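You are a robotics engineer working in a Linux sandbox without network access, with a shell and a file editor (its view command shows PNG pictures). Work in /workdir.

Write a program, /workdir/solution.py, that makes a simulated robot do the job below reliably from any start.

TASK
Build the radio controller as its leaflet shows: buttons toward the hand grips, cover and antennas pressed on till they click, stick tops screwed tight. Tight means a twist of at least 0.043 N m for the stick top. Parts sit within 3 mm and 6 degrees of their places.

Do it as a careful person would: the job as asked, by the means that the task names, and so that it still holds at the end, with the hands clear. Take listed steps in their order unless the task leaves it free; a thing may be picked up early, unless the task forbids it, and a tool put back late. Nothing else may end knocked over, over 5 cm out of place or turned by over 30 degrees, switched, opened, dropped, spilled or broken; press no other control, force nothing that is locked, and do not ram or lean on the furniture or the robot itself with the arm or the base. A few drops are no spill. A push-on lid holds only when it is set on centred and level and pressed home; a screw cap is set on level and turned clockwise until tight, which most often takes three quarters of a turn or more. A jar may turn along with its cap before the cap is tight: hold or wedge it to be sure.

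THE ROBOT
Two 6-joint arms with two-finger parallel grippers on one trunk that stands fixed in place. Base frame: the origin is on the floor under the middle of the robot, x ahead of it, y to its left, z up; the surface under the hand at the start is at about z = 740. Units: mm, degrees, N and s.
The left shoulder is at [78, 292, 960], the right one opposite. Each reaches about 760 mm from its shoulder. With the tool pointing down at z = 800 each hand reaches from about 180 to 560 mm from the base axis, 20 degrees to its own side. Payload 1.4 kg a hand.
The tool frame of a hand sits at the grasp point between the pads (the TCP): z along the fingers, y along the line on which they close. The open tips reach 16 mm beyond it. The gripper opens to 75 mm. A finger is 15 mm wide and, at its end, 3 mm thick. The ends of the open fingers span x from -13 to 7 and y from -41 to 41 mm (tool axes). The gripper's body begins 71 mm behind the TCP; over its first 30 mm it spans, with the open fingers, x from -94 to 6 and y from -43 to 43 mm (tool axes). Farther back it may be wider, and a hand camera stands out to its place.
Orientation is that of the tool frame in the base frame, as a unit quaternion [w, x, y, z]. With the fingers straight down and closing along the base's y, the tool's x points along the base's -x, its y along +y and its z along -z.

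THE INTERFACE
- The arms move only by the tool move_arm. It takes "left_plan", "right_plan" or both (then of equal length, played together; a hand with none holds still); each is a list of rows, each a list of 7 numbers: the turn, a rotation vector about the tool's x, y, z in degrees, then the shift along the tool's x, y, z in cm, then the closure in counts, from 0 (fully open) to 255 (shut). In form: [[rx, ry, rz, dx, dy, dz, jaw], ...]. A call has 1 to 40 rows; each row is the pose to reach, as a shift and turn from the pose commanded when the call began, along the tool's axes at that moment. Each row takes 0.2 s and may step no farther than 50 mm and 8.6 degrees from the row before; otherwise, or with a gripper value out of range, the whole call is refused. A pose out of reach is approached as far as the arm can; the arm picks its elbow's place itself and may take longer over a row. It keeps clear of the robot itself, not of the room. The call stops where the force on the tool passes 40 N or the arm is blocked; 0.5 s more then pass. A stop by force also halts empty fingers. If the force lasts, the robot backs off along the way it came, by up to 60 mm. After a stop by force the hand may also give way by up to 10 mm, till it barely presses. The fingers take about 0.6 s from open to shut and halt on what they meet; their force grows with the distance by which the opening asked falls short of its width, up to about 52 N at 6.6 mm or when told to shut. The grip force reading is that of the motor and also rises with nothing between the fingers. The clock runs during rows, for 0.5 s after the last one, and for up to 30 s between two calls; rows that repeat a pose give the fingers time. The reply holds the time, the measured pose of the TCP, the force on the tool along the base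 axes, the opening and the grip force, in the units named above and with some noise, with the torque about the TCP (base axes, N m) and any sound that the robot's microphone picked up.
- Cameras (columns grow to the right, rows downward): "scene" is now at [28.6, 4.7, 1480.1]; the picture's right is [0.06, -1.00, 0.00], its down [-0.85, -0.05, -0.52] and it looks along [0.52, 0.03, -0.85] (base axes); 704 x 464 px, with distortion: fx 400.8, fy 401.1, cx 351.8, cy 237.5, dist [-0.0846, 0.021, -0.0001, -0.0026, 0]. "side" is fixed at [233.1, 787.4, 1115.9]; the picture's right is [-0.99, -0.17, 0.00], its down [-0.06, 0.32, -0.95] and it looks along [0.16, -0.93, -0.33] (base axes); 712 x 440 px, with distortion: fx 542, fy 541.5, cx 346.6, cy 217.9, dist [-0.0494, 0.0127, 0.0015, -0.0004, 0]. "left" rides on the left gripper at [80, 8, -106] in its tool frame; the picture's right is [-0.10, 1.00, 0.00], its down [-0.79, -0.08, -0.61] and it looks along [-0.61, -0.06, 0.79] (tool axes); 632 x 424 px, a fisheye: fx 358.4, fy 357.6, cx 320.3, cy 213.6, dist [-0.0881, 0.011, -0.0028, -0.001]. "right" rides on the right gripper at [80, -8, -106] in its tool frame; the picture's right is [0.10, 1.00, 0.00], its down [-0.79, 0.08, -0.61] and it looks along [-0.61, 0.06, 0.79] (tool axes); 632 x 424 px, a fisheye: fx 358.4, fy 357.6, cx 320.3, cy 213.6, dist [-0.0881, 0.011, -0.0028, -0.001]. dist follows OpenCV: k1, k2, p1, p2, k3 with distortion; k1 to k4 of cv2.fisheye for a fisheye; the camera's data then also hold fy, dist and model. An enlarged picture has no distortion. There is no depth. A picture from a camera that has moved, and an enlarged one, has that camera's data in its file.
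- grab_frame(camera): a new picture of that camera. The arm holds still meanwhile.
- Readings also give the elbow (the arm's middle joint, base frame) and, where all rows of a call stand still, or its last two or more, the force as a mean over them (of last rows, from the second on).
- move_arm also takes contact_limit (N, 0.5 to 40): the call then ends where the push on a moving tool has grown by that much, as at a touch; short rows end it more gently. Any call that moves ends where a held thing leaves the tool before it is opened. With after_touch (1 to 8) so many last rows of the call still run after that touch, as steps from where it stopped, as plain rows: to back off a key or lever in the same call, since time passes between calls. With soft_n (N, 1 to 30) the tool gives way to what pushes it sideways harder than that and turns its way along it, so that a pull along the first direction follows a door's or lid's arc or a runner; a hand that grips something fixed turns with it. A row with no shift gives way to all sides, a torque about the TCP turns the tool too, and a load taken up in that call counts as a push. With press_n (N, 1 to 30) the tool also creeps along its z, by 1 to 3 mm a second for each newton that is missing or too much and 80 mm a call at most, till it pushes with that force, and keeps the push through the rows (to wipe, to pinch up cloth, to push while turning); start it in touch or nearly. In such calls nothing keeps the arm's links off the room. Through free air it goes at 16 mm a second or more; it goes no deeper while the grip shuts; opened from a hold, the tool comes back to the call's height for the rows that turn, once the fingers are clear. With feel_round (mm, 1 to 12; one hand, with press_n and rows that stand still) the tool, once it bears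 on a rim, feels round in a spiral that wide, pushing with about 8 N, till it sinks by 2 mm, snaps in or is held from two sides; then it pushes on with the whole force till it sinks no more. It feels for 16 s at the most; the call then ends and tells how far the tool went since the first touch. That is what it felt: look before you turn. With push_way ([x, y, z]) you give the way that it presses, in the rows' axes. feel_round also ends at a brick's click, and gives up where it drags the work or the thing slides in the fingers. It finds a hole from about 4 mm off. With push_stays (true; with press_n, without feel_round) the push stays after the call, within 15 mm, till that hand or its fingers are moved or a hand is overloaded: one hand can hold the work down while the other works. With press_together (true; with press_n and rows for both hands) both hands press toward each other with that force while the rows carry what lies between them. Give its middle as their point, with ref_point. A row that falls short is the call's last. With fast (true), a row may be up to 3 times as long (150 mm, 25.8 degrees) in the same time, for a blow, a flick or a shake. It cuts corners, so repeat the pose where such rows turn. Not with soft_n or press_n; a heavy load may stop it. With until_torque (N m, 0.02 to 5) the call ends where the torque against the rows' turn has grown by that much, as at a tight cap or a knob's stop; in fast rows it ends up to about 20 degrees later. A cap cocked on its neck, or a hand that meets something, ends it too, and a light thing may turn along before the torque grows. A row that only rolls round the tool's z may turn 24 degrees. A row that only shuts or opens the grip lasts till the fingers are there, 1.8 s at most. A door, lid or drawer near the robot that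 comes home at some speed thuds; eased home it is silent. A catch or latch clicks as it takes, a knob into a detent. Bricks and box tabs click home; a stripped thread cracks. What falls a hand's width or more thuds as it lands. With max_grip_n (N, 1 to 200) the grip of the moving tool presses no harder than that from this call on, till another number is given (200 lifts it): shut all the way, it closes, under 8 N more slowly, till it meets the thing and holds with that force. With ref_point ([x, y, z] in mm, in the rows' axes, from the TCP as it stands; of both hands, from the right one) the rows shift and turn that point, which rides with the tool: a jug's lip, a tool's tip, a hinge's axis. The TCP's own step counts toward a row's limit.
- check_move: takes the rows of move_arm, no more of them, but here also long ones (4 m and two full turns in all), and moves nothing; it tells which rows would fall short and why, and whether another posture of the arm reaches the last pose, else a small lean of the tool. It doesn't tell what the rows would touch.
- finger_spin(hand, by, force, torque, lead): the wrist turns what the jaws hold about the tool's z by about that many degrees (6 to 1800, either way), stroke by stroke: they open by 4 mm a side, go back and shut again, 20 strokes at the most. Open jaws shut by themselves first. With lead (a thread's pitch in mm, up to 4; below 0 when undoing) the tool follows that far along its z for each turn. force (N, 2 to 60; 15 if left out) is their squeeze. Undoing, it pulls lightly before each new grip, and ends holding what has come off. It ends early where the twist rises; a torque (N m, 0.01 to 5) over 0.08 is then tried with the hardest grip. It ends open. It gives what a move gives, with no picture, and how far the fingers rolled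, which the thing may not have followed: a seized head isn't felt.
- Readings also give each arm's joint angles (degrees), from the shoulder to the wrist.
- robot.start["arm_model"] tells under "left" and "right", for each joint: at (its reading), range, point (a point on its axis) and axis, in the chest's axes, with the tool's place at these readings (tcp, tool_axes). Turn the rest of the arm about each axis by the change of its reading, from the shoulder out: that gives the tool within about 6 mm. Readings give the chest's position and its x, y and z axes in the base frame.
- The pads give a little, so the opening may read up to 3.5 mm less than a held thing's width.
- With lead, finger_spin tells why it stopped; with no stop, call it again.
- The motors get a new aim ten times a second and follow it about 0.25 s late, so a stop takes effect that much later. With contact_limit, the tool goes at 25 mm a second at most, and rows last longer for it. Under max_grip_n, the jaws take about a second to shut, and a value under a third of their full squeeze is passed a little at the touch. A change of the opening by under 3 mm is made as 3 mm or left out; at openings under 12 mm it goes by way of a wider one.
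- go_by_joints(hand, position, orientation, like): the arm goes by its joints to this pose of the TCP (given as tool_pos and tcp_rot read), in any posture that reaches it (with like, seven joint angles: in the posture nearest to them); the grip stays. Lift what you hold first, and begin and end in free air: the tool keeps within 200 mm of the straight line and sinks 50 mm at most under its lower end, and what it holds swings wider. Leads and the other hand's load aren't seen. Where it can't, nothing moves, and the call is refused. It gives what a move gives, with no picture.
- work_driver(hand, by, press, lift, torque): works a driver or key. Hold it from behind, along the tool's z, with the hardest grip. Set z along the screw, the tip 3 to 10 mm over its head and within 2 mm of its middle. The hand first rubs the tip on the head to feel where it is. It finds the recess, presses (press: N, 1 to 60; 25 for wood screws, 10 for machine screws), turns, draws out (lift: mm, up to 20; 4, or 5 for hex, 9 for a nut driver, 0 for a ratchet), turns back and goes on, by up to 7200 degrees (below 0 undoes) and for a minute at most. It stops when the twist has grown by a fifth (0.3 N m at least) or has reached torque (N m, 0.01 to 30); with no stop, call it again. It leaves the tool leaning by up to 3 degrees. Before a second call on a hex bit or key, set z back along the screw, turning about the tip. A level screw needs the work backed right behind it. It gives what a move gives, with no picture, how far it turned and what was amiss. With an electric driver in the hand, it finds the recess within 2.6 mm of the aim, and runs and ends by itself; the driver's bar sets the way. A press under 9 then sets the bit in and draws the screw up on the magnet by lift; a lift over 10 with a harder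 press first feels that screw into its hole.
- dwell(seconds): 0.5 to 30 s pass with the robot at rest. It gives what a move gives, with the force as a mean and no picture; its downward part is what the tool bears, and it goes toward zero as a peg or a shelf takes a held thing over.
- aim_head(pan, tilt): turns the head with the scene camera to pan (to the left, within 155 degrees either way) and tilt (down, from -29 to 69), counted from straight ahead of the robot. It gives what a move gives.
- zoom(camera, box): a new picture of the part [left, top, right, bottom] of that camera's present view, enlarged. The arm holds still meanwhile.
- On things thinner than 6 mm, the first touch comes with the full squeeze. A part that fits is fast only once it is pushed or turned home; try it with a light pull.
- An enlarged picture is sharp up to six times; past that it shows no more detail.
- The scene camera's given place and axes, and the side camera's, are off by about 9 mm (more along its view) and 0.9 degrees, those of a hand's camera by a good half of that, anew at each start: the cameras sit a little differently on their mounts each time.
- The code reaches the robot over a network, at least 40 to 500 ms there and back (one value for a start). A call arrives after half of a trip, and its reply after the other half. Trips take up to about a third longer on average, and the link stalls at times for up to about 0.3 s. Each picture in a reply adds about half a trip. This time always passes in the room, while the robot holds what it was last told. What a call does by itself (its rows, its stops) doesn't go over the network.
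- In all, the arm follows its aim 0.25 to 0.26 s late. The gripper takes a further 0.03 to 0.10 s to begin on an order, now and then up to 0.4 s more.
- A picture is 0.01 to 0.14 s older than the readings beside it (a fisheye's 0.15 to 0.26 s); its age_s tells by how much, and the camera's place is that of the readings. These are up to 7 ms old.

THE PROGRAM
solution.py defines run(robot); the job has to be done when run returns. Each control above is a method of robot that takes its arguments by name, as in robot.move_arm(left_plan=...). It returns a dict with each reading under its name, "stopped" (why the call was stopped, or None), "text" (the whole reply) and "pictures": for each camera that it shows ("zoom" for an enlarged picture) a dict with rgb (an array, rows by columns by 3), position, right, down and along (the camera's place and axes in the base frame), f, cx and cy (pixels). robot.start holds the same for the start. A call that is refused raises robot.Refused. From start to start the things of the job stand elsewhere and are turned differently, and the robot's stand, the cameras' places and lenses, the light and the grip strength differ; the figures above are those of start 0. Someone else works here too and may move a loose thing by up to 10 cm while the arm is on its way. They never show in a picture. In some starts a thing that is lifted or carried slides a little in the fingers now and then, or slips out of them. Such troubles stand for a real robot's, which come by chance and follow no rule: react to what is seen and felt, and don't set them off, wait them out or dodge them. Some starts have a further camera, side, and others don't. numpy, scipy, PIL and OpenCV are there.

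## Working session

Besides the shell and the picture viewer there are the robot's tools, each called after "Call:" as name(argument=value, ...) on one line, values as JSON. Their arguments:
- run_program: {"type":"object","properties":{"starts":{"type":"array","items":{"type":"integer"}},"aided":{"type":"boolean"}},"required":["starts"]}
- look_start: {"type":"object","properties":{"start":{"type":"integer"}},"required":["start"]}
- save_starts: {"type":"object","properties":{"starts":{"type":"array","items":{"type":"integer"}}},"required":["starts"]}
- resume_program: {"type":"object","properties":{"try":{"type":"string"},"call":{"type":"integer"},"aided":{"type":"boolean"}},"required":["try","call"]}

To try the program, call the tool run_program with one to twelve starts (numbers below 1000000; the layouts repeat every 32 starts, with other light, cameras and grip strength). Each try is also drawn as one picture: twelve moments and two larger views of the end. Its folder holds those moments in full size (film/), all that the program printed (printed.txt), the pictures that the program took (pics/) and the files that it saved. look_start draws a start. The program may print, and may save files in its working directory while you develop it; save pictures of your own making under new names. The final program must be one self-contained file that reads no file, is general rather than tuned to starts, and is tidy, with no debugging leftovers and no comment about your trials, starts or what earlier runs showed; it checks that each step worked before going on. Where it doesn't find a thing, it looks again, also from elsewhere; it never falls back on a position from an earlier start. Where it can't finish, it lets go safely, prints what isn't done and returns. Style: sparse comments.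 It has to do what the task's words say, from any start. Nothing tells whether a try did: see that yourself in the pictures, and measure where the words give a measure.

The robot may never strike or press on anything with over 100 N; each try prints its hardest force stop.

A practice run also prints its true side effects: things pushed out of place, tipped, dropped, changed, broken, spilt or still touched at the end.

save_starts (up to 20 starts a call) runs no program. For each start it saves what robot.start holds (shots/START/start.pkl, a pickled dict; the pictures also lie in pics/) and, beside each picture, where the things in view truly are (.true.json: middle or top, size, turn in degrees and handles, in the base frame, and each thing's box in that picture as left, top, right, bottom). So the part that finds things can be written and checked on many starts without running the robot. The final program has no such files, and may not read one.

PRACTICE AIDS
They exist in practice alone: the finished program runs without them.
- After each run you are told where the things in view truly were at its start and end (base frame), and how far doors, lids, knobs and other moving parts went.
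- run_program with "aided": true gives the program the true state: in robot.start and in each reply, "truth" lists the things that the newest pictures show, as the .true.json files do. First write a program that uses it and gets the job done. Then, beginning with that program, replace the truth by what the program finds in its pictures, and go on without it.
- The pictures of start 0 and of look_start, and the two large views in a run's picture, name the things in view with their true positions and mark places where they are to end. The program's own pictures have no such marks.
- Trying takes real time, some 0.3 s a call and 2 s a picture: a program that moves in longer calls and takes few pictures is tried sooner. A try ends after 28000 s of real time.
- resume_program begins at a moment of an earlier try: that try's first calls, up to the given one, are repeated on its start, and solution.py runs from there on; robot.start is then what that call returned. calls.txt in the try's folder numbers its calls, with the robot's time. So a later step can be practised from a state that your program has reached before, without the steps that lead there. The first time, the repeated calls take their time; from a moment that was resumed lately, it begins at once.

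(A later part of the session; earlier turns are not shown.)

```bash
cd /workdir/dev; cat src/a_head.py src/b_shapes.py src/c_models.py
```

```text
import collections
import contextlib
import copy
import functools
import itertools

import cv2
import numpy as np
from scipy.linalg import block_diag
from scipy.spatial import ConvexHull
from scipy.spatial.transform import Rotation

HANDS = ('left', 'right')
TABLE = 740.0
UP = np.array([0.0, 0.0, 1.0])


# ---------------------------------------------------------------- geometry

def turn(vec):
    return cv2.Rodrigues(np.radians(np.asarray(vec, float)))[0]


def turn_of(R):
    return Rotation.from_matrix(R[:3, :3]).as_rotvec(degrees=True)


def frame(p=(0, 0, 0), R=None):
    T = np.eye(4)
    T[:3, 3] = p
    if R is not None:
        T[:3, :3] = R
    return T


def flat(x, y, yaw=0.0, z=TABLE):
    return frame((x, y, z), turn((0, 0, yaw)))


def inv(T):
    return frame(-T[:3, :3].T @ T[:3, 3], T[:3, :3].T)


def apply(T, pts):
    return np.asarray(pts, float) @ T[:3, :3].T + T[:3, 3]


def raised(T, dz):
    return frame((0, 0, dz)) @ T


def yaw_of(T):
    return np.degrees(np.arctan2(T[1, 0] - T[0, 1], T[0, 0] + T[1, 1]))


def bearing(v):
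    return np.degrees(np.arctan2(v[1], v[0]))


def lean_of(T):
    return np.degrees(np.arccos(np.clip(T[2, 2], -1, 1)))


def norm(v):
    return np.linalg.norm(v, axis=-1)


def unit(v):
    return v / np.maximum(norm(v), 1e-9)[..., None]


def gap_between(A, B):
    return norm(A[:3, 3] - B[:3, 3]), norm(turn_of(inv(A) @ B))


def blend(A, B, s):
    return frame(A[:3, 3] + s * (B[:3, 3] - A[:3, 3]), A[:3, :3] @ turn(s * turn_of(inv(A) @ B)))


def ramp(x, zero, one):
    return np.clip((x - zero) / (one - zero), 0, 1)


def nudge(T, d):
    """T shifted by d[:3] mm and turned by d[3:] degrees in its own axes."""
    return T @ frame(d[:3], turn(d[3:]))


def offset(A, B):
    D = inv(A) @ B
    return np.r_[D[:3, 3], turn_of(D)]


def carry(T):
    """Matrix that restates a small nudge of a frame as the nudge of a frame T that rides on it."""
    Rt, (x, y, z) = T[:3, :3].T, T[:3, 3]
    M = np.zeros((6, 6))
    M[:3, :3] = M[3:, 3:] = Rt
    M[:3, 3:] = np.radians(Rt @ [[0, z, -y], [-z, 0, x], [y, -x, 0]])
    return M


def tool_down(p, heading, tilt=0.0):
    """Tool pose whose camera looks toward `heading`, with the fingers leaning that way by `tilt`."""
    return frame(p, turn((0, 0, heading)) @ turn((0, 180 - tilt, 0)))


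# -------------------------------------------------------------- kinematics

BASE = {'left': np.array([60.0, 300.0, 960.0]), 'right': np.array([60.0, -300.0, 960.0])}
WRIST_TO_TCP = np.array([44.0, 0.0, 166.3])
FLIP = np.diag([-1.0, 1.0, -1.0])
UPPER, FORE, FORE_BEND, WRIST = 264.0, np.hypot(245, 60), np.degrees(np.arctan2(60, 245)), 74.0
JOINT_AXES = (2, 1, 1, 1, 0, 2)
JOINT_LOW = np.array([-148.0, -88, -76, -178, -88, -118])
JOINT_HIGH = np.array([148.0, 118, 85, -2, 88, 118])


def joints_from_reading(hand, q):
    s = -1 if hand == 'left' else 1
    return np.array([s * q[0], q[1], q[3] - 90, q[4] - 90, -s * (q[5] - 90), -s * q[6]])


def chain(hand, a):
    """Frames of the six joints and of the tool."""
    steps = ((BASE[hand], (0, 0, a[0])), ((20, 0, 0), (0, a[1], 0)), ((0, 0, UPPER), (0, a[2], 0)),
             ((245, 0, 60), (0, a[3], 0)), ((0, 0, -WRIST), (a[4], 0, 0)), ((0, 0, 0), (0, 0, a[5])))
    T, out = np.eye(4), []
    for p, r in steps:
        T = T @ frame(p, turn(r))
        out.append(T)
    return out + [T @ frame(FLIP @ WRIST_TO_TCP, FLIP)]


def solve_arm(hand, T):
    """Joint angles for a tool pose, and how much reach is to spare in mm."""
    w = T[:3, 3] - T[:3, :3] @ WRIST_TO_TCP - BASE[hand]
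    a0 = bearing(w)
    M = turn((0, 0, -a0)) @ T[:3, :3] @ FLIP
    pitch = np.arctan2(M[0, 2], M[2, 2])
    r, z = np.hypot(w[0], w[1]) - 20 + WRIST * np.sin(pitch), w[2] + WRIST * np.cos(pitch)
    span = np.hypot(r, z)
    d = np.clip(span, 20, UPPER + FORE - 1e-6)
    a1 = np.degrees(np.arctan2(r, z) - np.arccos((UPPER ** 2 + d * d - FORE ** 2) / (2 * UPPER * d)))
    a2 = 90 + FORE_BEND - np.degrees(np.arccos((UPPER ** 2 + FORE ** 2 - d * d) / (2 * UPPER * FORE)))
    a = [a0, a1, a2, np.degrees(pitch) - a1 - a2, -np.degrees(np.arcsin(np.clip(M[1, 2], -1, 1))),
         np.degrees(np.arctan2(M[1, 0], M[1, 1]))]
    return np.array(a), UPPER + FORE - span


# ------------------------------------------------------------------ shapes

def circle(r, x=0.0, y=0.0, n=32):
    a = np.arange(n) * 2 * np.pi / n
    return np.c_[x + r * np.cos(a), y + r * np.sin(a)]


def arc(x, y, r, first, last, n=7):
    a = np.radians(np.linspace(first, last, n))
    return np.c_[x + r * np.cos(a), y + r * np.sin(a)]


def oblong(w, h, r=0.0, x=0.0, y=0.0):
    corners = ((1, 1), (-1, 1), (-1, -1), (1, -1))
    return np.vstack([arc(x + i * (w / 2 - r), y + j * (h / 2 - r), r, 90 * k, 90 * k + 90, 7 if r else 1)
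                      for k, (i, j) in enumerate(corners)])


def at_height(outline, z):
    return np.c_[outline, np.full(len(outline), float(z))]


def along(a, b, pitch):
    n = max(1, int(round(norm(b - a) / pitch)))
    return a + (b - a) * ((np.arange(n) + 0.5) / n)[:, None]


def wall_normals(low, high):
    return unit(np.cross(np.roll(low + high, -1, 0) - low - high, high - low))


def convex(low, z0, high, z1):
    low, high = at_height(low, z0), at_height(high, z1)
    n = wall_normals(low, high)
    return np.vstack([np.c_[n, (n * low).sum(1)], [0, 0, 1, z1], [0, 0, -1, -z0]])


def ray_spans(planes, eye, pts):
    """Where the rays from eye to pts enter and leave a convex body, as shares of their length."""
    room, rate = planes[:, 3] - planes[:, :3] @ eye, (pts - eye) @ planes[:, :3].T
    t = room / np.where(np.abs(rate) < 1e-9, 1e-9, rate)
    return np.where(rate < -1e-9, t, 0).max(1, initial=0), np.where(rate >= -1e-9, t, 1).min(1, initial=1)


class Shape:
    """Edge points, coloured spots and convex bodies of a thing, with its foot at z = 0."""

    def __init__(self, size, period, pitch, shiny=False):
        self.size, self.period, self.pitch, self.shiny = np.array(size, float), period, pitch, shiny
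        self.radius = norm(self.size) / 2
        self.middle = np.array([0, 0, size[2] / 2])
        self.lying = frame((0, size[2] / 2, size[1] / 2), turn((90, 0, 0)))
        self.edges = np.zeros((0, 14))
        self.spots, self.solids, self.voids = {}, [], []

    def edge(self, a, b, n1, n2, inner=1.0, outer=1.0):
        """`outer` weighs the edge where it is an outline, `inner` where both its faces show."""
        pts = along(np.array(a, float), np.array(b, float), self.pitch)
        share = min(1.0, norm(np.subtract(b, a)) / self.pitch)
        rest = np.r_[unit(np.subtract(b, a)), n1, n2, inner * share, outer * share]
        self.edges = np.vstack([self.edges, np.c_[pts, np.tile(rest, (len(pts), 1))]])

    def mark(self, outline, z, weight=1.0):
        ring = at_height(outline, z)
        for a, b in zip(ring, np.roll(ring, -1, 0)):
            self.edge(a, b, UP, UP, weight)

    def loft(self, levels, corners=0.0, sides=1.0):
        """Levels run upward, each as (outline, z, inner weight, outer weight)."""
        rings = [at_height(level[0], level[1]) for level in levels]
        up = np.tile(UP, (len(rings[0]), 1))
        faces = [-up] + [wall_normals(a, b) for a, b in zip(rings, rings[1:])] + [up]
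        for k, ring in enumerate(rings):
            for i, point in enumerate(ring):
                self.edge(point, ring[(i + 1) % len(ring)], faces[k][i], faces[k + 1][i], *levels[k][2:])
                if k:
                    self.edge(rings[k - 1][i], point, faces[k][i - 1], faces[k][i], corners, sides)

    def solid(self, outline, z0, z1, top=None):
        self.solids.append(convex(outline, z0, outline if top is None else top, z1) - [0, 0, 0, 0.15])

    def void(self, outline, z0, z1):
        self.voids.append(convex(outline, z0, outline, z1) + [0, 0, 0, 0.15])

    def paint(self, colour, outline, z, wall=False):
        pts = at_height(np.array(outline, float), z)
        normals = np.tile(UP, (len(pts), 1))
        if wall:
            normals = np.repeat(wall_normals(pts, pts + UP), 3, 0)
            step = np.roll(pts, -1, 0) - pts
            pts = (pts[:, None] + step[:, None] * np.array([0.15, 0.5, 0.85])[:, None]).reshape(-1, 3)
        self.spots[colour] = np.vstack([self.spots.get(colour, np.zeros((0, 6))), np.c_[pts, normals]])

    def distance(self, pts):
        return np.min([(pts @ body[:, :3].T - body[:, 3]).max(1) for body in self.solids], 0)

    def box_distance(self, pts):
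        return (np.abs(pts - self.middle) - self.size / 2).max(1)

    def skin(self):
        """Points all over the thing's bounding box."""
        pts = np.array(list(itertools.product(*(np.linspace(-d, d, 2 + int(d / 6)) for d in self.size / 2)))) + self.middle
        return pts[self.box_distance(pts) > -1]

    def heights(self, T):
        return apply(T, self.edges[:, :3])[:, 2]

    def hides(self, eye, pts):
        gaps = [ray_spans(v, eye, pts) for v in self.voids]
        depth = np.zeros(len(pts))
        for body in self.solids:
            t0, t1 = ray_spans(body, eye, pts)
            depth += np.maximum(t1 - t0, 0) - sum(np.maximum(np.minimum(t1, b) - np.maximum(t0, a), 0) for a, b in gaps)
        return depth * norm(pts - eye) > 0.1

    def outline(self, eye):
        """Edge points, tangents and weights that show from eye."""
        e = self.edges
        sight = unit(eye - e[:, :3])
        first, second = (sight * e[:, 6:9]).sum(1) > 0, (sight * e[:, 9:12]).sum(1) > 0
        weight = np.where(first & second, e[:, 12], np.where(first | second, e[:, 13], 0))
        keep = np.flatnonzero(weight > 0)
        keep = keep[~self.hides(eye, e[keep, :3])]
        return e[keep, :3], e[keep, 3:6], weight[keep]

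    def spots_from(self, eye, up):
        """Coloured spots that show from eye. Shiny faces mirror the mat unless they face up."""
        out = {}
        for colour, s in self.spots.items():
            s = s[s[:, 3:] @ up > 0.6] if self.shiny else s
            pts = s[(unit(eye - s[:, :3]) * s[:, 3:]).sum(1) > 0.2, :3]
            out[colour] = pts[~self.hides(eye, pts)]
        return out


DECK, FLOOR = 15.9, 4.9
SHOULDER, STEM_TIP, THREAD, PITCH = 36.2, 45.0, 4.2, 0.7
POCKETS = {'red': (-46, 0), 'blue': (46, 0), 'battery': (0, 0), 'module': (0, 43)}
PEGS = ((-54, 43), (54, 43))
# Hue, its sure and its farthest deviation, its least and its sure saturation.
HUES = {'red': (358, 11, 18, 0.22, 0.5), 'orange': (20, 10, 17, 0.3, 0.6), 'yellow': (46, 10, 17, 0.26, 0.55),
        'blue': (219, 14, 22, 0.36, 0.58), 'teal': (198, 10, 17, 0.3, 0.5)}


def grid(*axes):
    return list(itertools.product(*axes))


def shell_shape():
    s = Shape((160, 124, 25), 360, 2.0)
    half = np.vstack([arc(33, -42.8, 7, 90, 0), arc(58.3, -43.6, 18.3, 180, 270),
                      arc(61.7, -43.6, 18.3, 270, 360), arc(63.5, 39.5, 16.5, 0, 90)])
    rim = np.vstack([half, half[::-1] * [-1, 1]])
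    s.mark(rim, DECK)
    s.loft([(rim, 0, 0, 0.3), (rim, FLOOR, 0.3, 0), (rim, DECK, 0, 0)], sides=0.3)
    s.paint('any', grid((-72, 72), (-45, -15, 15, 40)) + grid((-55, -36, 36, 55), (-31, 50)), DECK)
    s.solid(oblong(160, 91.8, 16.5, 0, 10.1), 0, DECK)
    for x, y in PEGS:
        s.solid(oblong(40, 56, 18.3, np.sign(x) * 60, -33.9), 0, DECK)
        s.loft([(circle(3, x, y, 24), DECK, 1, 1), (circle(3, x, y, 24), 22.3, 0, 1), (circle(2.1, x, y, 24), 24.7, 0, 1)])
        s.solid(circle(3, x, y, 8), DECK, 24)
    for name, size in (('red', (40.5, 40.5)), ('blue', (40.5, 40.5)), ('battery', (30.5, 46.5)), ('module', (44.4, 14.4))):
        mouth = oblong(*size, 0, *POCKETS[name])
        s.mark(mouth, DECK)
        s.void(mouth, FLOOR, DECK + 1)
        if name in HUES:
            s.mark(mouth, FLOOR)
            s.paint(name, np.vstack([circle(16, *POCKETS[name], 12), circle(8, *POCKETS[name], 6)]), FLOOR)
    return s


def block_shape(size, height, corner, colour, period, foot=1.2):
    s = Shape(size, period, 1.5)
    w, h = size[:2]
    rim = oblong(w, h, corner)
    s.loft([(oblong(w - 2 * foot, h - 2 * foot, corner - foot), 0, 0, 1), (rim, foot, 0, 1), (rim, height, 0.5, 1)])
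    s.solid(rim[np.arange(28) % 7 % 3 == 0], foot, height)
    if height > 10:
        s.paint(colour, oblong(w, h), 0.25 * height, wall=True)
        s.paint(colour, oblong(w, h), 0.75 * height, wall=True)
    return s


def lathe(s, profile):
    """Profile rows: radius, z, inner weight, outer weight."""
    s.loft([(circle(r, n=32 if r > 2 else 16), *rest) for r, *rest in profile])
    for (r0, z0, *_), (r1, z1, *_) in zip(profile, profile[1:]):
        if z1 - z0 > 1:
            s.solid(circle(r0, n=16), z0 - 0.15, z1 + 0.15, circle(r1, n=16))


def gimbal_shape(colour):
    s = block_shape((40, 40, 45), 21.95, 3.3, colour, 90)
    for x, y in oblong(32, 32):
        s.mark(circle(1.74, x, y, 16), 22.4)
    lathe(s, [(14.3, 22, 1, 1), (14.3, 25.3, 0, 1), (11, 29.2, 0, 1), (4, 31.3, 0.5, 1), (4, 36.2, 0.5, 1)])
    lathe(s, [(2, 36.2, 0, 0), (2, 42.8, 0, 1), (1, 45, 0, 1)])
    s.paint(colour, circle(17.5, n=12), 22)
    return s


def battery_shape():
    s = block_shape((46, 30, 21), 20.6, 2.1, 'yellow', 180)
    s.paint('yellow', grid((-19, -7, 7, 19), (-12, 12)), 20.6)
    return s


def module_shape():
    s = block_shape((44, 14, 26), 25.7, 2.1, 'orange', 180)
    s.paint('orange', grid((-19, 19), (-4, 0, 4)), 25.7)
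    for x in range(-15, 16, 5):
        s.mark(oblong(1.65, 9, 0, x), 26.2, 0.5)
    return s


def cover_shape():
    s = Shape((148, 58, 14.5), 360, 2.0)
    rim = oblong(148, 58, 8)
    s.loft([(rim, 0, 0, 0.5), (rim, 14.2, 1, 1)])
    s.solid(rim, 0, 14.2)
    for x in (-46, 46):
        s.mark(circle(15, x), 14.2)
        s.void(circle(15, x, 0, 16), -1, 15)
    for outline in [oblong(44.1, 28, 0, 0, 8), oblong(38.2, 22.2, 0, 0, 8)] + [circle(4, x, -17, 16) for x in (-14, 0, 14)]:
        s.mark(outline, 14.6)
    s.paint('any', grid((-68, -26, 26, 68), (-20, 0, 20)), 14.2)
    s.paint('teal', grid((-14, 0, 14), (2, 14)), 14.6)
    return s


def top_shape():
    s = Shape((15, 15, 16.7), 0, 1.0, shiny=True)
    lathe(s, [(7.03, 0, 0, 1), (7.03, 10.5, 0.3, 1), (6.9, 10.8, 0, 0), (7.47, 15.55, 0.3, 1), (7.08, 16.6, 1, 1)])
    s.paint('any', circle(4, n=6), 16.7)
    for z in (3, 13):
        s.paint('any', circle(7.6, n=10), z, wall=True)
    return s


def antenna_shape():
    s = Shape((14, 14, 84), 0, 1.5)
    lathe(s, [(6.9, 0, 0, 1), (6.9, 11.7, 0, 1), (6.45, 12, 0, 0), (6.45, 39, 0, 1), (4.45, 81.9, 0, 1), (3, 84, 0, 1)])
    s.loft([(circle(6.6), 16.1, 1, 1), (circle(6.6), 19.3, 1, 1)])
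    for z in (6, 28, 45, 65):
        s.paint('black', circle(7.6 - max(z - 30, 0) * 0.05, n=6), z, wall=True)
    s.paint('orange', circle(7, n=8), 17.7, wall=True)
    return s


def strip_shape():
    s = block_shape((100, 44, 17), 7.8, 1.2, 'any', 180, foot=0.4)
    s.paint('any', grid((-44, -12, 0, 12, 44), (-16, 0, 16)), 7.8)
    return s


def leaflet_shape():
    s = Shape((420, 390, 265), 360, 8.0)
    page = frame(R=turn((62, 0, 0)))
    lines = [((-210, h), (210, h)) for h in (0, 95, 181, 297)] + [((x, 0), (x, 297)) for x in (-210, 210)]
    for a, b in lines + [((0, 8), (0, 267))]:
        s.edge(apply(page, (*a, 0)), apply(page, (*b, 0)), page[:3, 2], page[:3, 2])
    s.solid(oblong(420, 195, 0, 0, 99), 0, 265, oblong(420, 52, 0, 0, 169))
    sheet = grid(np.linspace(-195, 195, 7), (14, 90, 180)) + grid((-195, 195), (40, 65, 120, 150, 220, 280))
    s.spots['white'] = np.c_[apply(page, at_height(sheet, 0)), np.tile(page[:3, 2], (len(sheet), 1))]
    beside = apply(page, at_height(grid((-228, 228), (0, 25, 50, 80, 110, 150, 200)), 0))
    s.spots['mat'] = np.c_[beside, np.tile(page[:3, 2], (len(beside), 1))]
    s.paint('mat', grid(np.linspace(-200, 200, 11), (-16,)), 0)
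    return s


# A finger from its tip backward: z, x of its slanted edge, thickness.
FINGER = np.array([(16, -5, 2.84), (-1.1, -23, 5.8), (-20, -52, 15.0), (-42, -100, 29.0)])
FINGER_EDGE, TIP = 6.3, 16.0


def span(x0, x1, y0, y1):
    return oblong(abs(x1 - x0), abs(y1 - y0), 0, (x0 + x1) / 2, (y0 + y1) / 2)


def fingertips_shape(gap):
    s = Shape((20, gap + 12, 0), 360, 1.0)
    for side in (-1, 1):
        def trace(points, weight=1.0):
            points = (np.array(points) + [0, gap / 2, 0]) * [1, side, 1]
                s.edge(a, b, (1, 0, 0), (1, 0, 0), weight)
        trace([(FINGER_EDGE, thick, z) for z, _, thick in FINGER[:2]])
        trace([(FINGER_EDGE, 0, TIP), (FINGER_EDGE, FINGER[0, 2], TIP)], 3.0)
        trace([(FINGER_EDGE, 0, TIP), (-5, 0, TIP), (-22, 0.78, 0), (-50, 4.4, -19)])
    return s


@functools.cache
def gripper_shape(gap, spare):
    s = Shape((400, 400, 0), 360, 1.0)
    for side in (-1, 1):
        cuts = [span(x - spare, FINGER_EDGE + spare, side * (gap / 2 - spare), side * (gap / 2 + thick + spare))
                for _, x, thick in FINGER]
        for k in range(3):
            s.solid(cuts[k + 1], FINGER[k + 1, 0], FINGER[k, 0] + spare, cuts[k])
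    s.solid(span(-96 - spare, 8 + spare, -46 - spare, 46 + spare), -72, -41 + spare)
    s.solid(circle(38 + spare, -44, 0, 8), -260, -71)
    return s


def fence(outline, z, pitch):
    ring = at_height(outline, z)
    return np.vstack([ring] + [along(a, b, pitch) for a, b in zip(ring, np.roll(ring, -1, 0)) if norm(b - a) > pitch])


FINGER_SKIN = np.vstack([fence(span(np.interp(-z, -FINGER[:, 0], FINGER[:, 1]), FINGER_EDGE,
                                    0, np.interp(-z, -FINGER[:, 0], FINGER[:, 2])), z, 6 if z > -12 else 10)
                         for z in (16, 12, 8, 3, -3, -10, -17, -25, -33, -41)])
BODY_SKIN = np.vstack([at_height(grid(np.linspace(-95, 6, 11), np.linspace(-45, 45, 11)), -42),
                       fence(span(-95, 6, -45, 45), -70, 14)]
                      + [at_height(circle(36, -44, 0, 12), z) for z in (-95, -130, -170, -200)]
                      + [along(np.array([0.0, 0, -120]), np.array([75.0, 0, -116]), 9)])
CAMERA_SKIN = {hand: apply(frame((90, 9 * side, -120), turn((0, 0, 5.7 * side)) @ turn((0, -37.5, 0))),
                           list(itertools.product((-12.5, 0, 12.5), repeat=3))) for hand, side in zip(HANDS, (1, -1))}


def gripper_skin(hand, gap):
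    finger = FINGER_SKIN + [0, gap / 2, 0]
    return np.vstack([finger, finger * [1, -1, 1], BODY_SKIN, CAMERA_SKIN[hand]])


def link_shape(outline, z0, z1):
    s = Shape((500, 500, 0), 360, 1.0)
    s.solid(outline, z0, z1)
    return s


WRIST_OUTLINE = oblong(146, 84, 34, 35)[np.arange(28) % 7 % 3 == 0]
WRIST_SKIN = np.vstack([fence(WRIST_OUTLINE, z, 30) for z in (-104, -45)] + [at_height(circle(40, n=10), 20)])
LINKS = [link_shape(circle(50, n=8), -110, 45), link_shape(oblong(90, 90), -45, 310),
         link_shape(span(-45, 285, -42, 42), -40, 100), link_shape(WRIST_OUTLINE, -108, 40)]
```

```bash
cd /workdir/dev; cat src/d_vision.py src/e_belief.py src/f_world.py
```

```text
# ------------------------------------------------------------------ vision

CAUTION = 0.5


def pose_of_picture(pic):
    return frame(pic['position'], Rotation.from_matrix(np.c_[pic['right'], pic['down'], pic['along']]).as_matrix())


class Fit:
    """A shape's pose in a camera's frame, with the evidence for it."""

    def __init__(self, T, root, rest=0.0, edges=1.0, colour=1.0, seen=1.0):
        self.T, self.root, self.rest = T, root, rest
        self.edges, self.colour, self.seen = edges, colour, seen
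        self.score = edges + 0.5 * colour

    def turned(self, yaw):
        """The same fit for a round shape that is turned about its axis."""
        D = flat(0, 0, yaw, 0)
        return Fit(self.T @ D, self.root @ carry(inv(D)), self.rest, self.edges, self.colour, self.seen)

    def misfit(self, T):
        return self.root @ offset(self.T, T) - self.rest


class View:
    """A picture without distortion, in which shapes are sought and fitted."""

    def __init__(self, pic, camera, gains):
        self.rgb, self.camera, self.up = np.ascontiguousarray(pic['rgb']), camera, camera.pose()[2, :3]
        self.f, self.centre = float(pic['f']), np.array([pic['cx'], pic['cy']], float)
        self.size = np.array(self.rgb.shape[1::-1])
        self.filled = cv2.erode(pic.get('filled', np.ones(self.rgb.shape[:2], np.uint8)), np.ones((9, 9), np.uint8),
                                borderValue=0) > 0
        soft = cv2.GaussianBlur(self.rgb * np.float32(gains), (0, 0), 0.8)
        self.tone = cv2.transform(soft, np.array([[0.33, 0.45, 0.22], [0.9, -0.9, 0], [0.5, 0.5, -1]], np.float32))
        self.hsv = cv2.cvtColor(soft / 255, cv2.COLOR_RGB2HSV)
        self.maps, self.slopes = {}, None

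    def pixels(self, pts):
        return pts[..., :2] / np.maximum(pts[..., 2:], 1.0) * self.f + self.centre

    def rays(self, uv):
        uv = (np.asarray(uv, float) - self.centre) / self.f
        return np.concatenate([uv, np.ones_like(uv[..., :1])], -1)

    def read(self, layer, pts):
        uv = np.clip(self.pixels(pts) + 0.5, 0, self.size - 1).astype(int)
        return layer[uv[..., 1], uv[..., 0]]

    def colour(self, name):
        if name not in self.maps:
            hue, sat, val = cv2.split(self.hsv)
            if name in HUES:
                mid, near, far, least, sure = HUES[name]
                m = ramp(np.abs((hue - mid + 180) % 360 - 180), far, near) * ramp(sat, least, sure)
                m *= ramp(val * sat, 0.03, 0.07)
            elif name == 'mat':
                m = ramp(np.abs(hue - 213), 26, 16) * ramp(sat, 0.12, 0.19) * ramp(sat, 0.56, 0.48) * ramp(val, 0.1, 0.16)
            elif name == 'any':
                m = 1 - self.colour('mat')
            else:
                mat = self.colour('mat') > 0.5
                level = float(np.median(val[mat] if mat.mean() > 0.03 else val))
                pale = np.maximum(ramp(sat, 0.22, 0.13), ramp(np.abs(hue - 212), 40, 80) * ramp(sat, 0.45, 0.33))
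                m = {'black': ramp(val / level, 0.62, 0.42), 'grey': pale * ramp(val / level, 0.35, 0.55),
                     'white': pale * ramp(val / level, 0.7, 1.0)}[name]
            self.maps[name] = (m * self.filled).astype(np.float32)
        return self.maps[name]

    def slope(self, k):
        """Clearness of edges across the k-th of eight directions."""
        if self.slopes is None:
            gx, gy = (cv2.Sobel(self.tone, cv2.CV_32F, i, 1 - i) / 8 for i in (1, 0))
            scale = 1 / (faintest(self.tone[..., 0]) ** 2)
            self.slopes = [(a * b).sum(2) * scale for a, b in ((gx, gx), (gx, gy), (gy, gy))]
        if k not in self.maps:
            (xx, xy, yy), c, s = self.slopes, np.cos(k * np.pi / 8), np.sin(k * np.pi / 8)
            power = xx * c * c + 2 * xy * c * s + yy * s * s
            self.maps[k] = ((power / (xx + yy + 1.5)) ** 2).astype(np.float32)
        return self.maps[k]

    def clear(self, pts, others):
        keep = self.read(self.filled, pts) & (pts[:, 2] > 15)
        for shape, T in others:
            back = inv(T)
            keep[keep] = ~shape.hides(back[:3, 3], apply(back, pts[keep]))
        return keep

    def features(self, shape, T, others):
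        eye, up = inv(T)[:3, 3], self.up @ T[:3, :3]
        pts, tangents, weight = shape.outline(eye)
        keep = self.clear(apply(T, pts), others)
        spots = {c: p[self.clear(apply(T, p), others)] for c, p in shape.spots_from(eye, up).items()}
        return pts[keep], tangents[keep], weight[keep], spots, weight[keep].sum() / np.clip(weight.sum(), 1, 350)

    def lines(self, T, pts, tangents):
        uv = self.pixels(apply(T, pts))
        run = self.pixels(apply(T, pts + 0.1 * tangents)) - uv
        return uv, unit(run)[:, ::-1] * [1, -1], norm(run) * 10

    def search(self, shape, T, reach, others=()):
        """Slide the shape over the picture by up to `reach` mm. Returns the best score and pose."""
        pts, tangents, weight, spots, _ = self.features(shape, T, others)
        if len(pts) < 10:
            return 0.0, T
        uv, normal, length = self.lines(T, pts, tangents)
        weight = weight * length / (weight * length).sum()
        middle = apply(T, pts.mean(0))
        scale = self.f / middle[2]
        cell = int(max(1, min(round(reach * scale / 14), round(shape.radius * scale / 22))))
        n = int(min(np.ceil(reach * scale / cell), 90))
        sector = np.round(np.arctan2(normal[:, 1], normal[:, 0]) * 8 / np.pi).astype(int) % 8
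        layers = [(k, uv[sector == k], weight[sector == k]) for k in range(8)]
        count = sum(map(len, spots.values()))
        layers += [(c, self.pixels(apply(T, p)), np.full(len(p), 0.6 / max(count, 1))) for c, p in spots.items()]
        total = np.zeros((2 * n + 1, 2 * n + 1), np.float32)
        for key, where, share in layers:
            if len(where):
                padded = cv2.copyMakeBorder(self.coarse(key, cell), n, n + 1, n, n + 1, cv2.BORDER_CONSTANT)
                for (u, v), w in zip(((where + 0.5) // cell).astype(int), share):
                    total += np.float32(w) * padded[v:v + 2 * n + 1, u:u + 2 * n + 1]
        steps = np.arange(-n, n + 1) / n
        total -= 0.02 * (steps ** 2 + steps[:, None] ** 2)
        v, u = np.unravel_index(total.argmax(), total.shape)
        return float(total[v, u]), frame(np.array([u - n, v - n, 0]) * cell / scale) @ T

    def coarse(self, key, cell):
        if (key, cell) not in self.maps:
            if isinstance(key, str):
                m = self.colour(key)
            else:
                m = cv2.dilate(cv2.blur(self.slope(key), (3, 3)), np.ones((cell | 1, cell | 1), np.uint8))
            w, h = self.size // cell
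            self.maps[key, cell] = cv2.resize(m[:h * cell, :w * cell], (int(w), int(h)), interpolation=cv2.INTER_AREA)
        return self.maps[key, cell]

    def crossings(self, uv, normal, reach):
        """For each point the four clearest edges along its normal: their distances in px and their clearness."""
        steps = np.arange(-reach - 2, reach + 3)
        grid = uv[:, None, None] + normal[:, None, None] * steps[:, None, None] \
            + (normal[:, ::-1] * [1, -1])[:, None, None] * np.array([-2.0, 0, 2])[:, None]
        grid = grid.reshape(len(uv), -1, 2).astype(np.float32)
        band = cv2.remap(self.tone, grid, None, cv2.INTER_LINEAR, borderMode=cv2.BORDER_REPLICATE)
        band = band.reshape(len(uv), len(steps), 3, 3)
        line = band.mean(2)
        slope = norm(line[:, 2:] - line[:, :-2]) / 2
        before, here, after = slope[:, :-2], slope[:, 1:-1], slope[:, 2:]
        askew = norm(band[:, 2:-2, 2] - band[:, 2:-2, 0]) / 4
        clearness = here ** 2 / (here ** 2 + faintest(line[:, 2:-2, 0]) ** 2 + 6 * askew ** 2)
        clearness *= (here >= before) & (here > after)
        place = steps[2:-2] + 0.5 * (before - after) / np.minimum(before - 2 * here + after, -1e-6)
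        best = np.argsort(-clearness * np.sqrt(here), 1)[:, :4]
        place, clearness = np.take_along_axis(place, best, 1), np.take_along_axis(clearness, best, 1)
        return np.clip(place, -reach - 1, reach + 1), clearness ** 2

    def fit(self, shape, T, prior, spread, others=(), slack=2.5):
        """Draw the shape's edges onto the picture's, from up to `slack` mm off, with a prior pose and covariance."""
        stiffness = np.linalg.inv(spread + np.eye(6) * 1e-6)
        scale = self.f / max(apply(T, shape.middle)[2], 30)
        finest = max(0.6, 0.16 * scale)
        for width in np.geomspace(max(slack * scale / 2, finest), finest, 4):
            pts, tangents, weight, spots, seen = self.features(shape, T, others)
            if len(pts) < 10:
                return None
            uv0, normal, length = self.lines(T, pts, tangents)
            weight = weight * np.minimum(length / scale, 1)
            place, clearness = self.crossings(uv0, normal, int(min(2.5 * width + 2, 40)))
            # Neighbouring points share their errors, so that all together count as a few.
            trust = min(1.0, 16 / weight.sum()) / max(0.25, 0.07 * scale, width / 4) ** 2
            for _ in range(5):
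                cam = apply(T, pts)
                miss = place - ((self.pixels(cam) - uv0) * normal).sum(1)[:, None]
                like = clearness * np.exp(-0.5 * (miss / width) ** 2)
                pick = like.argmax(1)[:, None]
                miss, like = np.take_along_axis(miss, pick, 1)[:, 0], np.take_along_axis(like, pick, 1)[:, 0]
                pull = np.c_[normal, -(normal * cam[:, :2]).sum(1) / cam[:, 2]] * (self.f / cam[:, 2:]) @ T[:3, :3]
                J = np.c_[pull, np.radians(np.cross(pts, pull))]
                if not shape.period:
                    J[:, 5] = 0
                w = weight * like * trust
                info, push = J.T @ (J * w[:, None]), J.T @ (w * miss)
                step = np.linalg.solve(info + stiffness, push + stiffness @ offset(T, prior))
                T = nudge(T, step)
        values, axes = np.linalg.eigh(info)
        values = np.sqrt(np.maximum(values, 1e-9))
        rest = axes.T @ (push - info @ step) / values * (values > 1e-3)
        near = np.sqrt(like * np.exp(0.25 * np.minimum(miss / width, 6).clip(-6) ** 2))
        return Fit(T, CAUTION * values[:, None] * axes.T, CAUTION * rest, float(np.average(near, weights=weight)),
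                   float(np.mean(self.colours(T, spots) or 1.0)), seen)

    def colours(self, T, spots):
        return [v for name, pts in spots.items() for v in self.read(self.colour(name), apply(T, pts))]

    def patches(self, name):
        """Rays through the patches of a colour, with the solid angles that they fill."""
        for level in (0.7, 0.35):
            _, _, stats, middles = cv2.connectedComponentsWithStats((self.colour(name) > level).astype(np.uint8))
            for ray, area in zip(self.rays(middles[1:]), stats[1:, 4]):
                if area >= 6:
                    yield unit(ray), area / self.f ** 2 / norm(ray) ** 3


def faintest(level):
    """Slope, in grey levels a pixel, of an edge that just stands out of the grain."""
    return 1.2 + 0.008 * level


# ------------------------------------------------------------------ belief

def spread_of(shift, tilt):
    return np.diag(np.r_[np.ones(3) * shift, np.ones(3) * tilt] ** 2)


def spread_in(T, shift, tilt):
    """Covariance in a frame's own axes, for deviations given in the axes in which it has the pose T."""
    M = carry(frame(R=T[:3, :3]))
    return M @ spread_of(shift, tilt) @ M.T


class Node:
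    """A frame that rides on another one at a roughly known pose."""

    def __init__(self, parent=None, T=np.eye(4)):
        self.parent, self.T, self.at = parent, T, slice(0, 0)

    def pose(self):
        return self.parent.pose() @ self.T if self.parent else self.T

    def slope(self, n):
        if not self.parent:
            return np.zeros((6, n))
        J = carry(self.T) @ self.parent.slope(n)
        J[:, self.at] += np.eye(6)
        return J

    def shift(self, d):
        self.T = nudge(self.T, d)


class Arm(Node):
    """The true tool frame: the readings plus joint offsets, joint play, sag and a shift of the whole."""
    PLAY = np.array([0.11, 0.13, 0.11, 0.2, 0.25, 0.25])
    # Reach that is left unused, as an arm that is stretched straight keeps swinging.
    SPARE = 4.5

    def __init__(self, hand):
        super().__init__()
        self.hand, self.errors, self.links = hand, np.zeros(21), None
        self.joints, self.rounding, self.gap, self.force = None, None, None, None

    def prior(self):
        ahead = solve_arm(self.hand, tool_down(BASE[self.hand] + (340, 0, -100), 0))[0]
        A = np.diag(np.r_[0.6, 0.6, 0.6, 3, 3, 3, self.PLAY, 0.2, 0.25, 0.1, 1, 0.7, 0.2, 3, 3, 3])
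        A[18:, :6] = -FLIP @ self.levers(chain(self.hand, ahead))[:3] @ A[:6, :6]
        return A @ A.T

    def read(self, reply):
        self.joints = joints_from_reading(self.hand, reply[self.hand + '_joint angles'])
        self.rounding = reply[self.hand + '_tool_pos'] - chain(self.hand, self.joints)[-1][:3, 3]
        self.gap, self.force = reply[self.hand + '_finger_gap'], np.array(reply[self.hand + '_force'])
        self.links = None

    @staticmethod
    def loads(a):
        pitch, roll = np.radians([a[1:4].sum(), a[4]])
        return np.array([a[0] / 60, (a[1] - 30) / 30, a[2] / 30, np.sin(pitch), np.sin(roll), a[5] / 90])

    @staticmethod
    def levers(links):
        return np.array([carry(inv(T) @ links[-1])[:, 3 + k] for T, k in zip(links, JOINT_AXES)]).T

    def bend(self, a):
        return self.errors[:6] + self.errors[6:12] + self.errors[12:18] * self.loads(a)

    def pose(self):
        if self.links is None:
            shift = frame(self.errors[18:] + self.rounding)
            self.links = [shift @ T for T in chain(self.hand, self.joints + self.bend(self.joints))]
        return self.links[-1]

    def slope(self, n):
        J, R = np.zeros((6, n)), self.pose()[:3, :3]
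        levers = self.levers(self.links)
        J[:, self.at] = np.hstack([levers, levers, levers * self.loads(self.joints), np.vstack([R.T, 0 * R])])
        return J

    def shift(self, d):
        self.errors, self.links = self.errors + d, None

    def joints_for(self, T):
        """Joint readings that truly put the tool at T, and the reach to spare."""
        a, spare = solve_arm(self.hand, frame(-self.errors[18:]) @ T)
        return a - self.bend(a - self.bend(a)), spare

    def within_reach(self, T):
        outward = unit((apply(T, -WRIST_TO_TCP) - BASE[self.hand]) * [1, 1, 0])
        for _ in range(4):
            short = self.SPARE - self.joints_for(T)[1]
            if short < 0:
                break
            T = frame(-1.15 * (short + 0.1) * outward) @ T
        return T


class Belief:
    """Kalman filter over all nodes."""

    def __init__(self):
        self.nodes, self.P = [], np.zeros((0, 0))

    def add(self, node, spread):
        node.at = slice(len(self.P), len(self.P) + len(spread))
        self.P = block_diag(self.P, spread) if self.nodes else spread
        self.nodes.append(node)
        return node

    def relative(self, a, b):
        T, n = inv(a.pose()) @ b.pose(), len(self.P)
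        return T, b.slope(n) - carry(T) @ a.slope(n)

    def expect(self, a, b):
        T, J = self.relative(a, b)
        return T, J @ self.P @ J.T

    def surprise(self, a, b, fit):
        T, S = self.expect(a, b)
        r = fit.misfit(T)
        return r @ np.linalg.solve(fit.root @ S @ fit.root.T + np.eye(len(r)), r)

    def observe(self, a, b, fit):
        total = np.zeros(len(self.P))
        for _ in range(3):
            T, J = self.relative(a, b)
            H = fit.root @ J
            K = np.linalg.solve(H @ self.P @ H.T + np.eye(len(H)), H @ self.P).T
            step = K @ (H @ total - fit.misfit(T)) - total
            total += step
            for node in self.nodes:
                node.shift(step[node.at])
        A = np.eye(len(self.P)) - K @ H
        self.P = A @ self.P @ A.T + K @ K.T

    def attach(self, node, parent):
        A = np.eye(len(self.P))
        node.T, A[node.at] = self.relative(parent, node)
        node.parent, self.P = parent, A @ self.P @ A.T

    def relabel(self, node, D):
        """Swap a symmetric thing's frame for another that fits it as well."""
        A = np.eye(len(self.P))
        A[node.at, node.at] = carry(D)
        node.T, self.P = node.T @ D, A @ self.P @ A.T

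    def put(self, node, parent, T, spread):
        node.parent, node.T = parent, T
        self.P[node.at] = self.P[:, node.at] = 0
        self.loosen(node, spread)

    def loosen(self, node, spread):
        self.P[node.at, node.at] += spread

    def shake(self, arm, keep):
        """After a move only the share `keep` of the joints' play is as before."""
        play = np.arange(6, 12) + arm.at.start
        self.P[play] *= keep
        self.P[:, play] *= keep
        self.P[play, play] += (1 - keep ** 2) * arm.PLAY ** 2
        arm.shift(np.r_[np.zeros(6), (keep - 1) * arm.errors[6:12], np.zeros(9)])


# ------------------------------------------------------------------- world

SHAPES = {'shell': shell_shape(), 'cover': cover_shape(), 'red': gimbal_shape('red'), 'blue': gimbal_shape('blue'),
          'battery': battery_shape(), 'module': module_shape(), 'strip': strip_shape(), 'antenna': antenna_shape(),
          'top': top_shape(), 'leaflet': leaflet_shape()}
STRIP_TOP = 8.0
TABLE_SPOTS = np.dstack(np.meshgrid(np.arange(100, 1000, 3.5), np.arange(-700, 700, 3.5), TABLE))
# How far a thing's height and lean may be off, in mm and degrees.
STANDING, LYING, PERCHED = (0.1, 0.05), (0.7, 1.5), (10, 15)


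class Thing(Node):
    """`placed`: an obstacle. `found`: its pose is known. `astray`: it may have fallen. `built`: in its seat.
    `fast`: clicked or tight. `fixed`: seen to be home, so that it moves only with the shell."""

    def __init__(self, kind, room):
        super().__init__(room)
        self.kind, self.shape = kind, SHAPES[kind]
        self.placed = self.found = self.astray = self.built = self.fast = self.fixed = False
        self.mishaps, self.vain_looks = [], 0

    def middle(self):
        return apply(self.pose(), self.shape.middle)

    def heights(self):
        return self.shape.heights(self.pose())

    def hides(self, eye, point):
        back = inv(self.pose())
        return self.shape.hides(apply(back, eye), apply(back, [point]))[0]

    def lies(self):
        return lean_of(self.pose()) > 48


class World(Belief):
    def __init__(self, start):
        super().__init__()
        self.room, self.arms, self.cameras = Node(), {hand: Arm(hand) for hand in HANDS}, {}
        for arm in self.arms.values():
            self.add(arm, arm.prior()).read(start)
        for name, pic in start['pictures'].items():
            mount = self.arms.get(name, self.room)
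            spread = spread_of(4.5, 0.45) if name in HANDS else spread_of(7, 0.6)
            self.cameras[name] = self.add(Node(mount, inv(mount.pose()) @ pose_of_picture(pic)), spread)
        *self.things, self.leaflet = [self.add(Thing(kind, self.room), np.eye(6))
                                      for kind in SHAPES for _ in range(2 if kind in ('antenna', 'top') else 1)]
        self.shell, self.cover, self.strip = (self.all(kind)[0] for kind in ('shell', 'cover', 'strip'))
        self.mat, self.bumps = np.zeros((0, 2)), 0
        self.open_air = np.vstack([oblong(920, 520, 60)] + [a.pose()[:2, 3] + circle(118) for a in self.arms.values()])

    def all(self, kind):
        return [t for t in self.things if t.kind == kind]

    def held(self, hand):
        return next((t for t in self.things if t.parent is self.arms.get(hand)), None)

    def stand(self, thing, T, shift, yaw, play=STANDING):
        self.put(thing, self.room, T, spread_in(T, (shift, shift, play[0]), (play[1], play[1], yaw)))
        thing.placed = thing.found = True

    def jostle(self, thing, shift, yaw):
        self.loosen(thing, spread_in(thing.pose(), (shift, shift, 0), (0, 0, yaw)))

    def lose(self, thing):
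        """The thing has to be sought again. Until then the place where it last stood stays an obstacle."""
        thing.astray |= thing.parent is not self.room
        thing.placed = not isinstance(thing.parent, Arm)
        thing.found = thing.built = thing.fixed = False
        self.attach(thing, self.room)

    def with_parts(self, thing):
        return [thing] + [t for t in self.things if t.parent is thing]

    def nearest(self, pts):
        return min((t.shape.distance(apply(inv(t.pose()), pts)).min() for t in self.things if t.found), default=np.inf)

    def lay_mat(self, seen, pale):
        """Outline the mat from the table spots where it shows. Its true edges are those with the pale table beside them."""
        brush = np.ones((7, 7), np.uint8)
        seen = cv2.morphologyEx(seen.astype(np.uint8), cv2.MORPH_OPEN, brush)
        rim, most = seen > cv2.erode(seen, None), 0
        pts, weight = TABLE_SPOTS[rim][:, :2], cv2.dilate(pale, brush)[rim]
        for yaw in np.arange(0, 90, 0.25) if rim.any() else ():
            R = turn((0, 0, yaw))[:2, :2]
            reach = pts @ np.c_[R, -R]
            x1, y1, x0, y0 = sides = reach.max(0)
            support = weight @ ramp((sides - reach).min(1), 12, 0)
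            if support > most:
                most, self.mat = support, span(-x0, x1, -y0, y1) @ R.T

    def inland(self, pts):
        """How far points lie within the part of the table that is known."""
        rim = ConvexHull(np.vstack([self.mat] + [t.pose()[:2, 3] + circle(20, n=8) for t in self.things
                                                 if t.placed and t.parent is self.room])).equations
        return -(pts @ rim[:, :2].T + rim[:, 2]).max(-1)

    def pinch(self, part, arm, grasp):
        """The closed fingers centre a part and turn its sides toward their pads."""
        self.attach(part, arm)
        point, skew, M = grasp.point, abs(grasp.skew) / 2, carry(frame(-grasp.point))
        turns = abs(grasp.roll) * (np.abs(np.cross(UP, grasp.across)) + 0.12) + skew * UP
        spread = spread_in(part.T, (0.6 + skew / 5, 4, 0.5), (3, 1, 4)) + spread_of(0, turns)
        self.loosen(part, M @ spread @ M.T)
        across = grasp.across if part.shape.period else unit(part.T[1, :3] * [1, 1, 0])
        T = frame(R=turn(np.degrees(np.cross(part.T[:3, :3] @ across, (0, 1, 0)))) @ part.T[:3, :3])
        T[:3, 3] = apply(part.T, point) * [1, 0, 1] - apply(T, point)
        rows = [np.r_[across, np.radians(np.cross(point, across))] / (0.3 + skew / 10),
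                np.r_[0, 0, 0, np.cross(UP, across)] / 0.5, np.r_[0, 0, 0, UP] / (0.5 + skew)]
        self.observe(arm, part, Fit(T, np.array(rows)))
```

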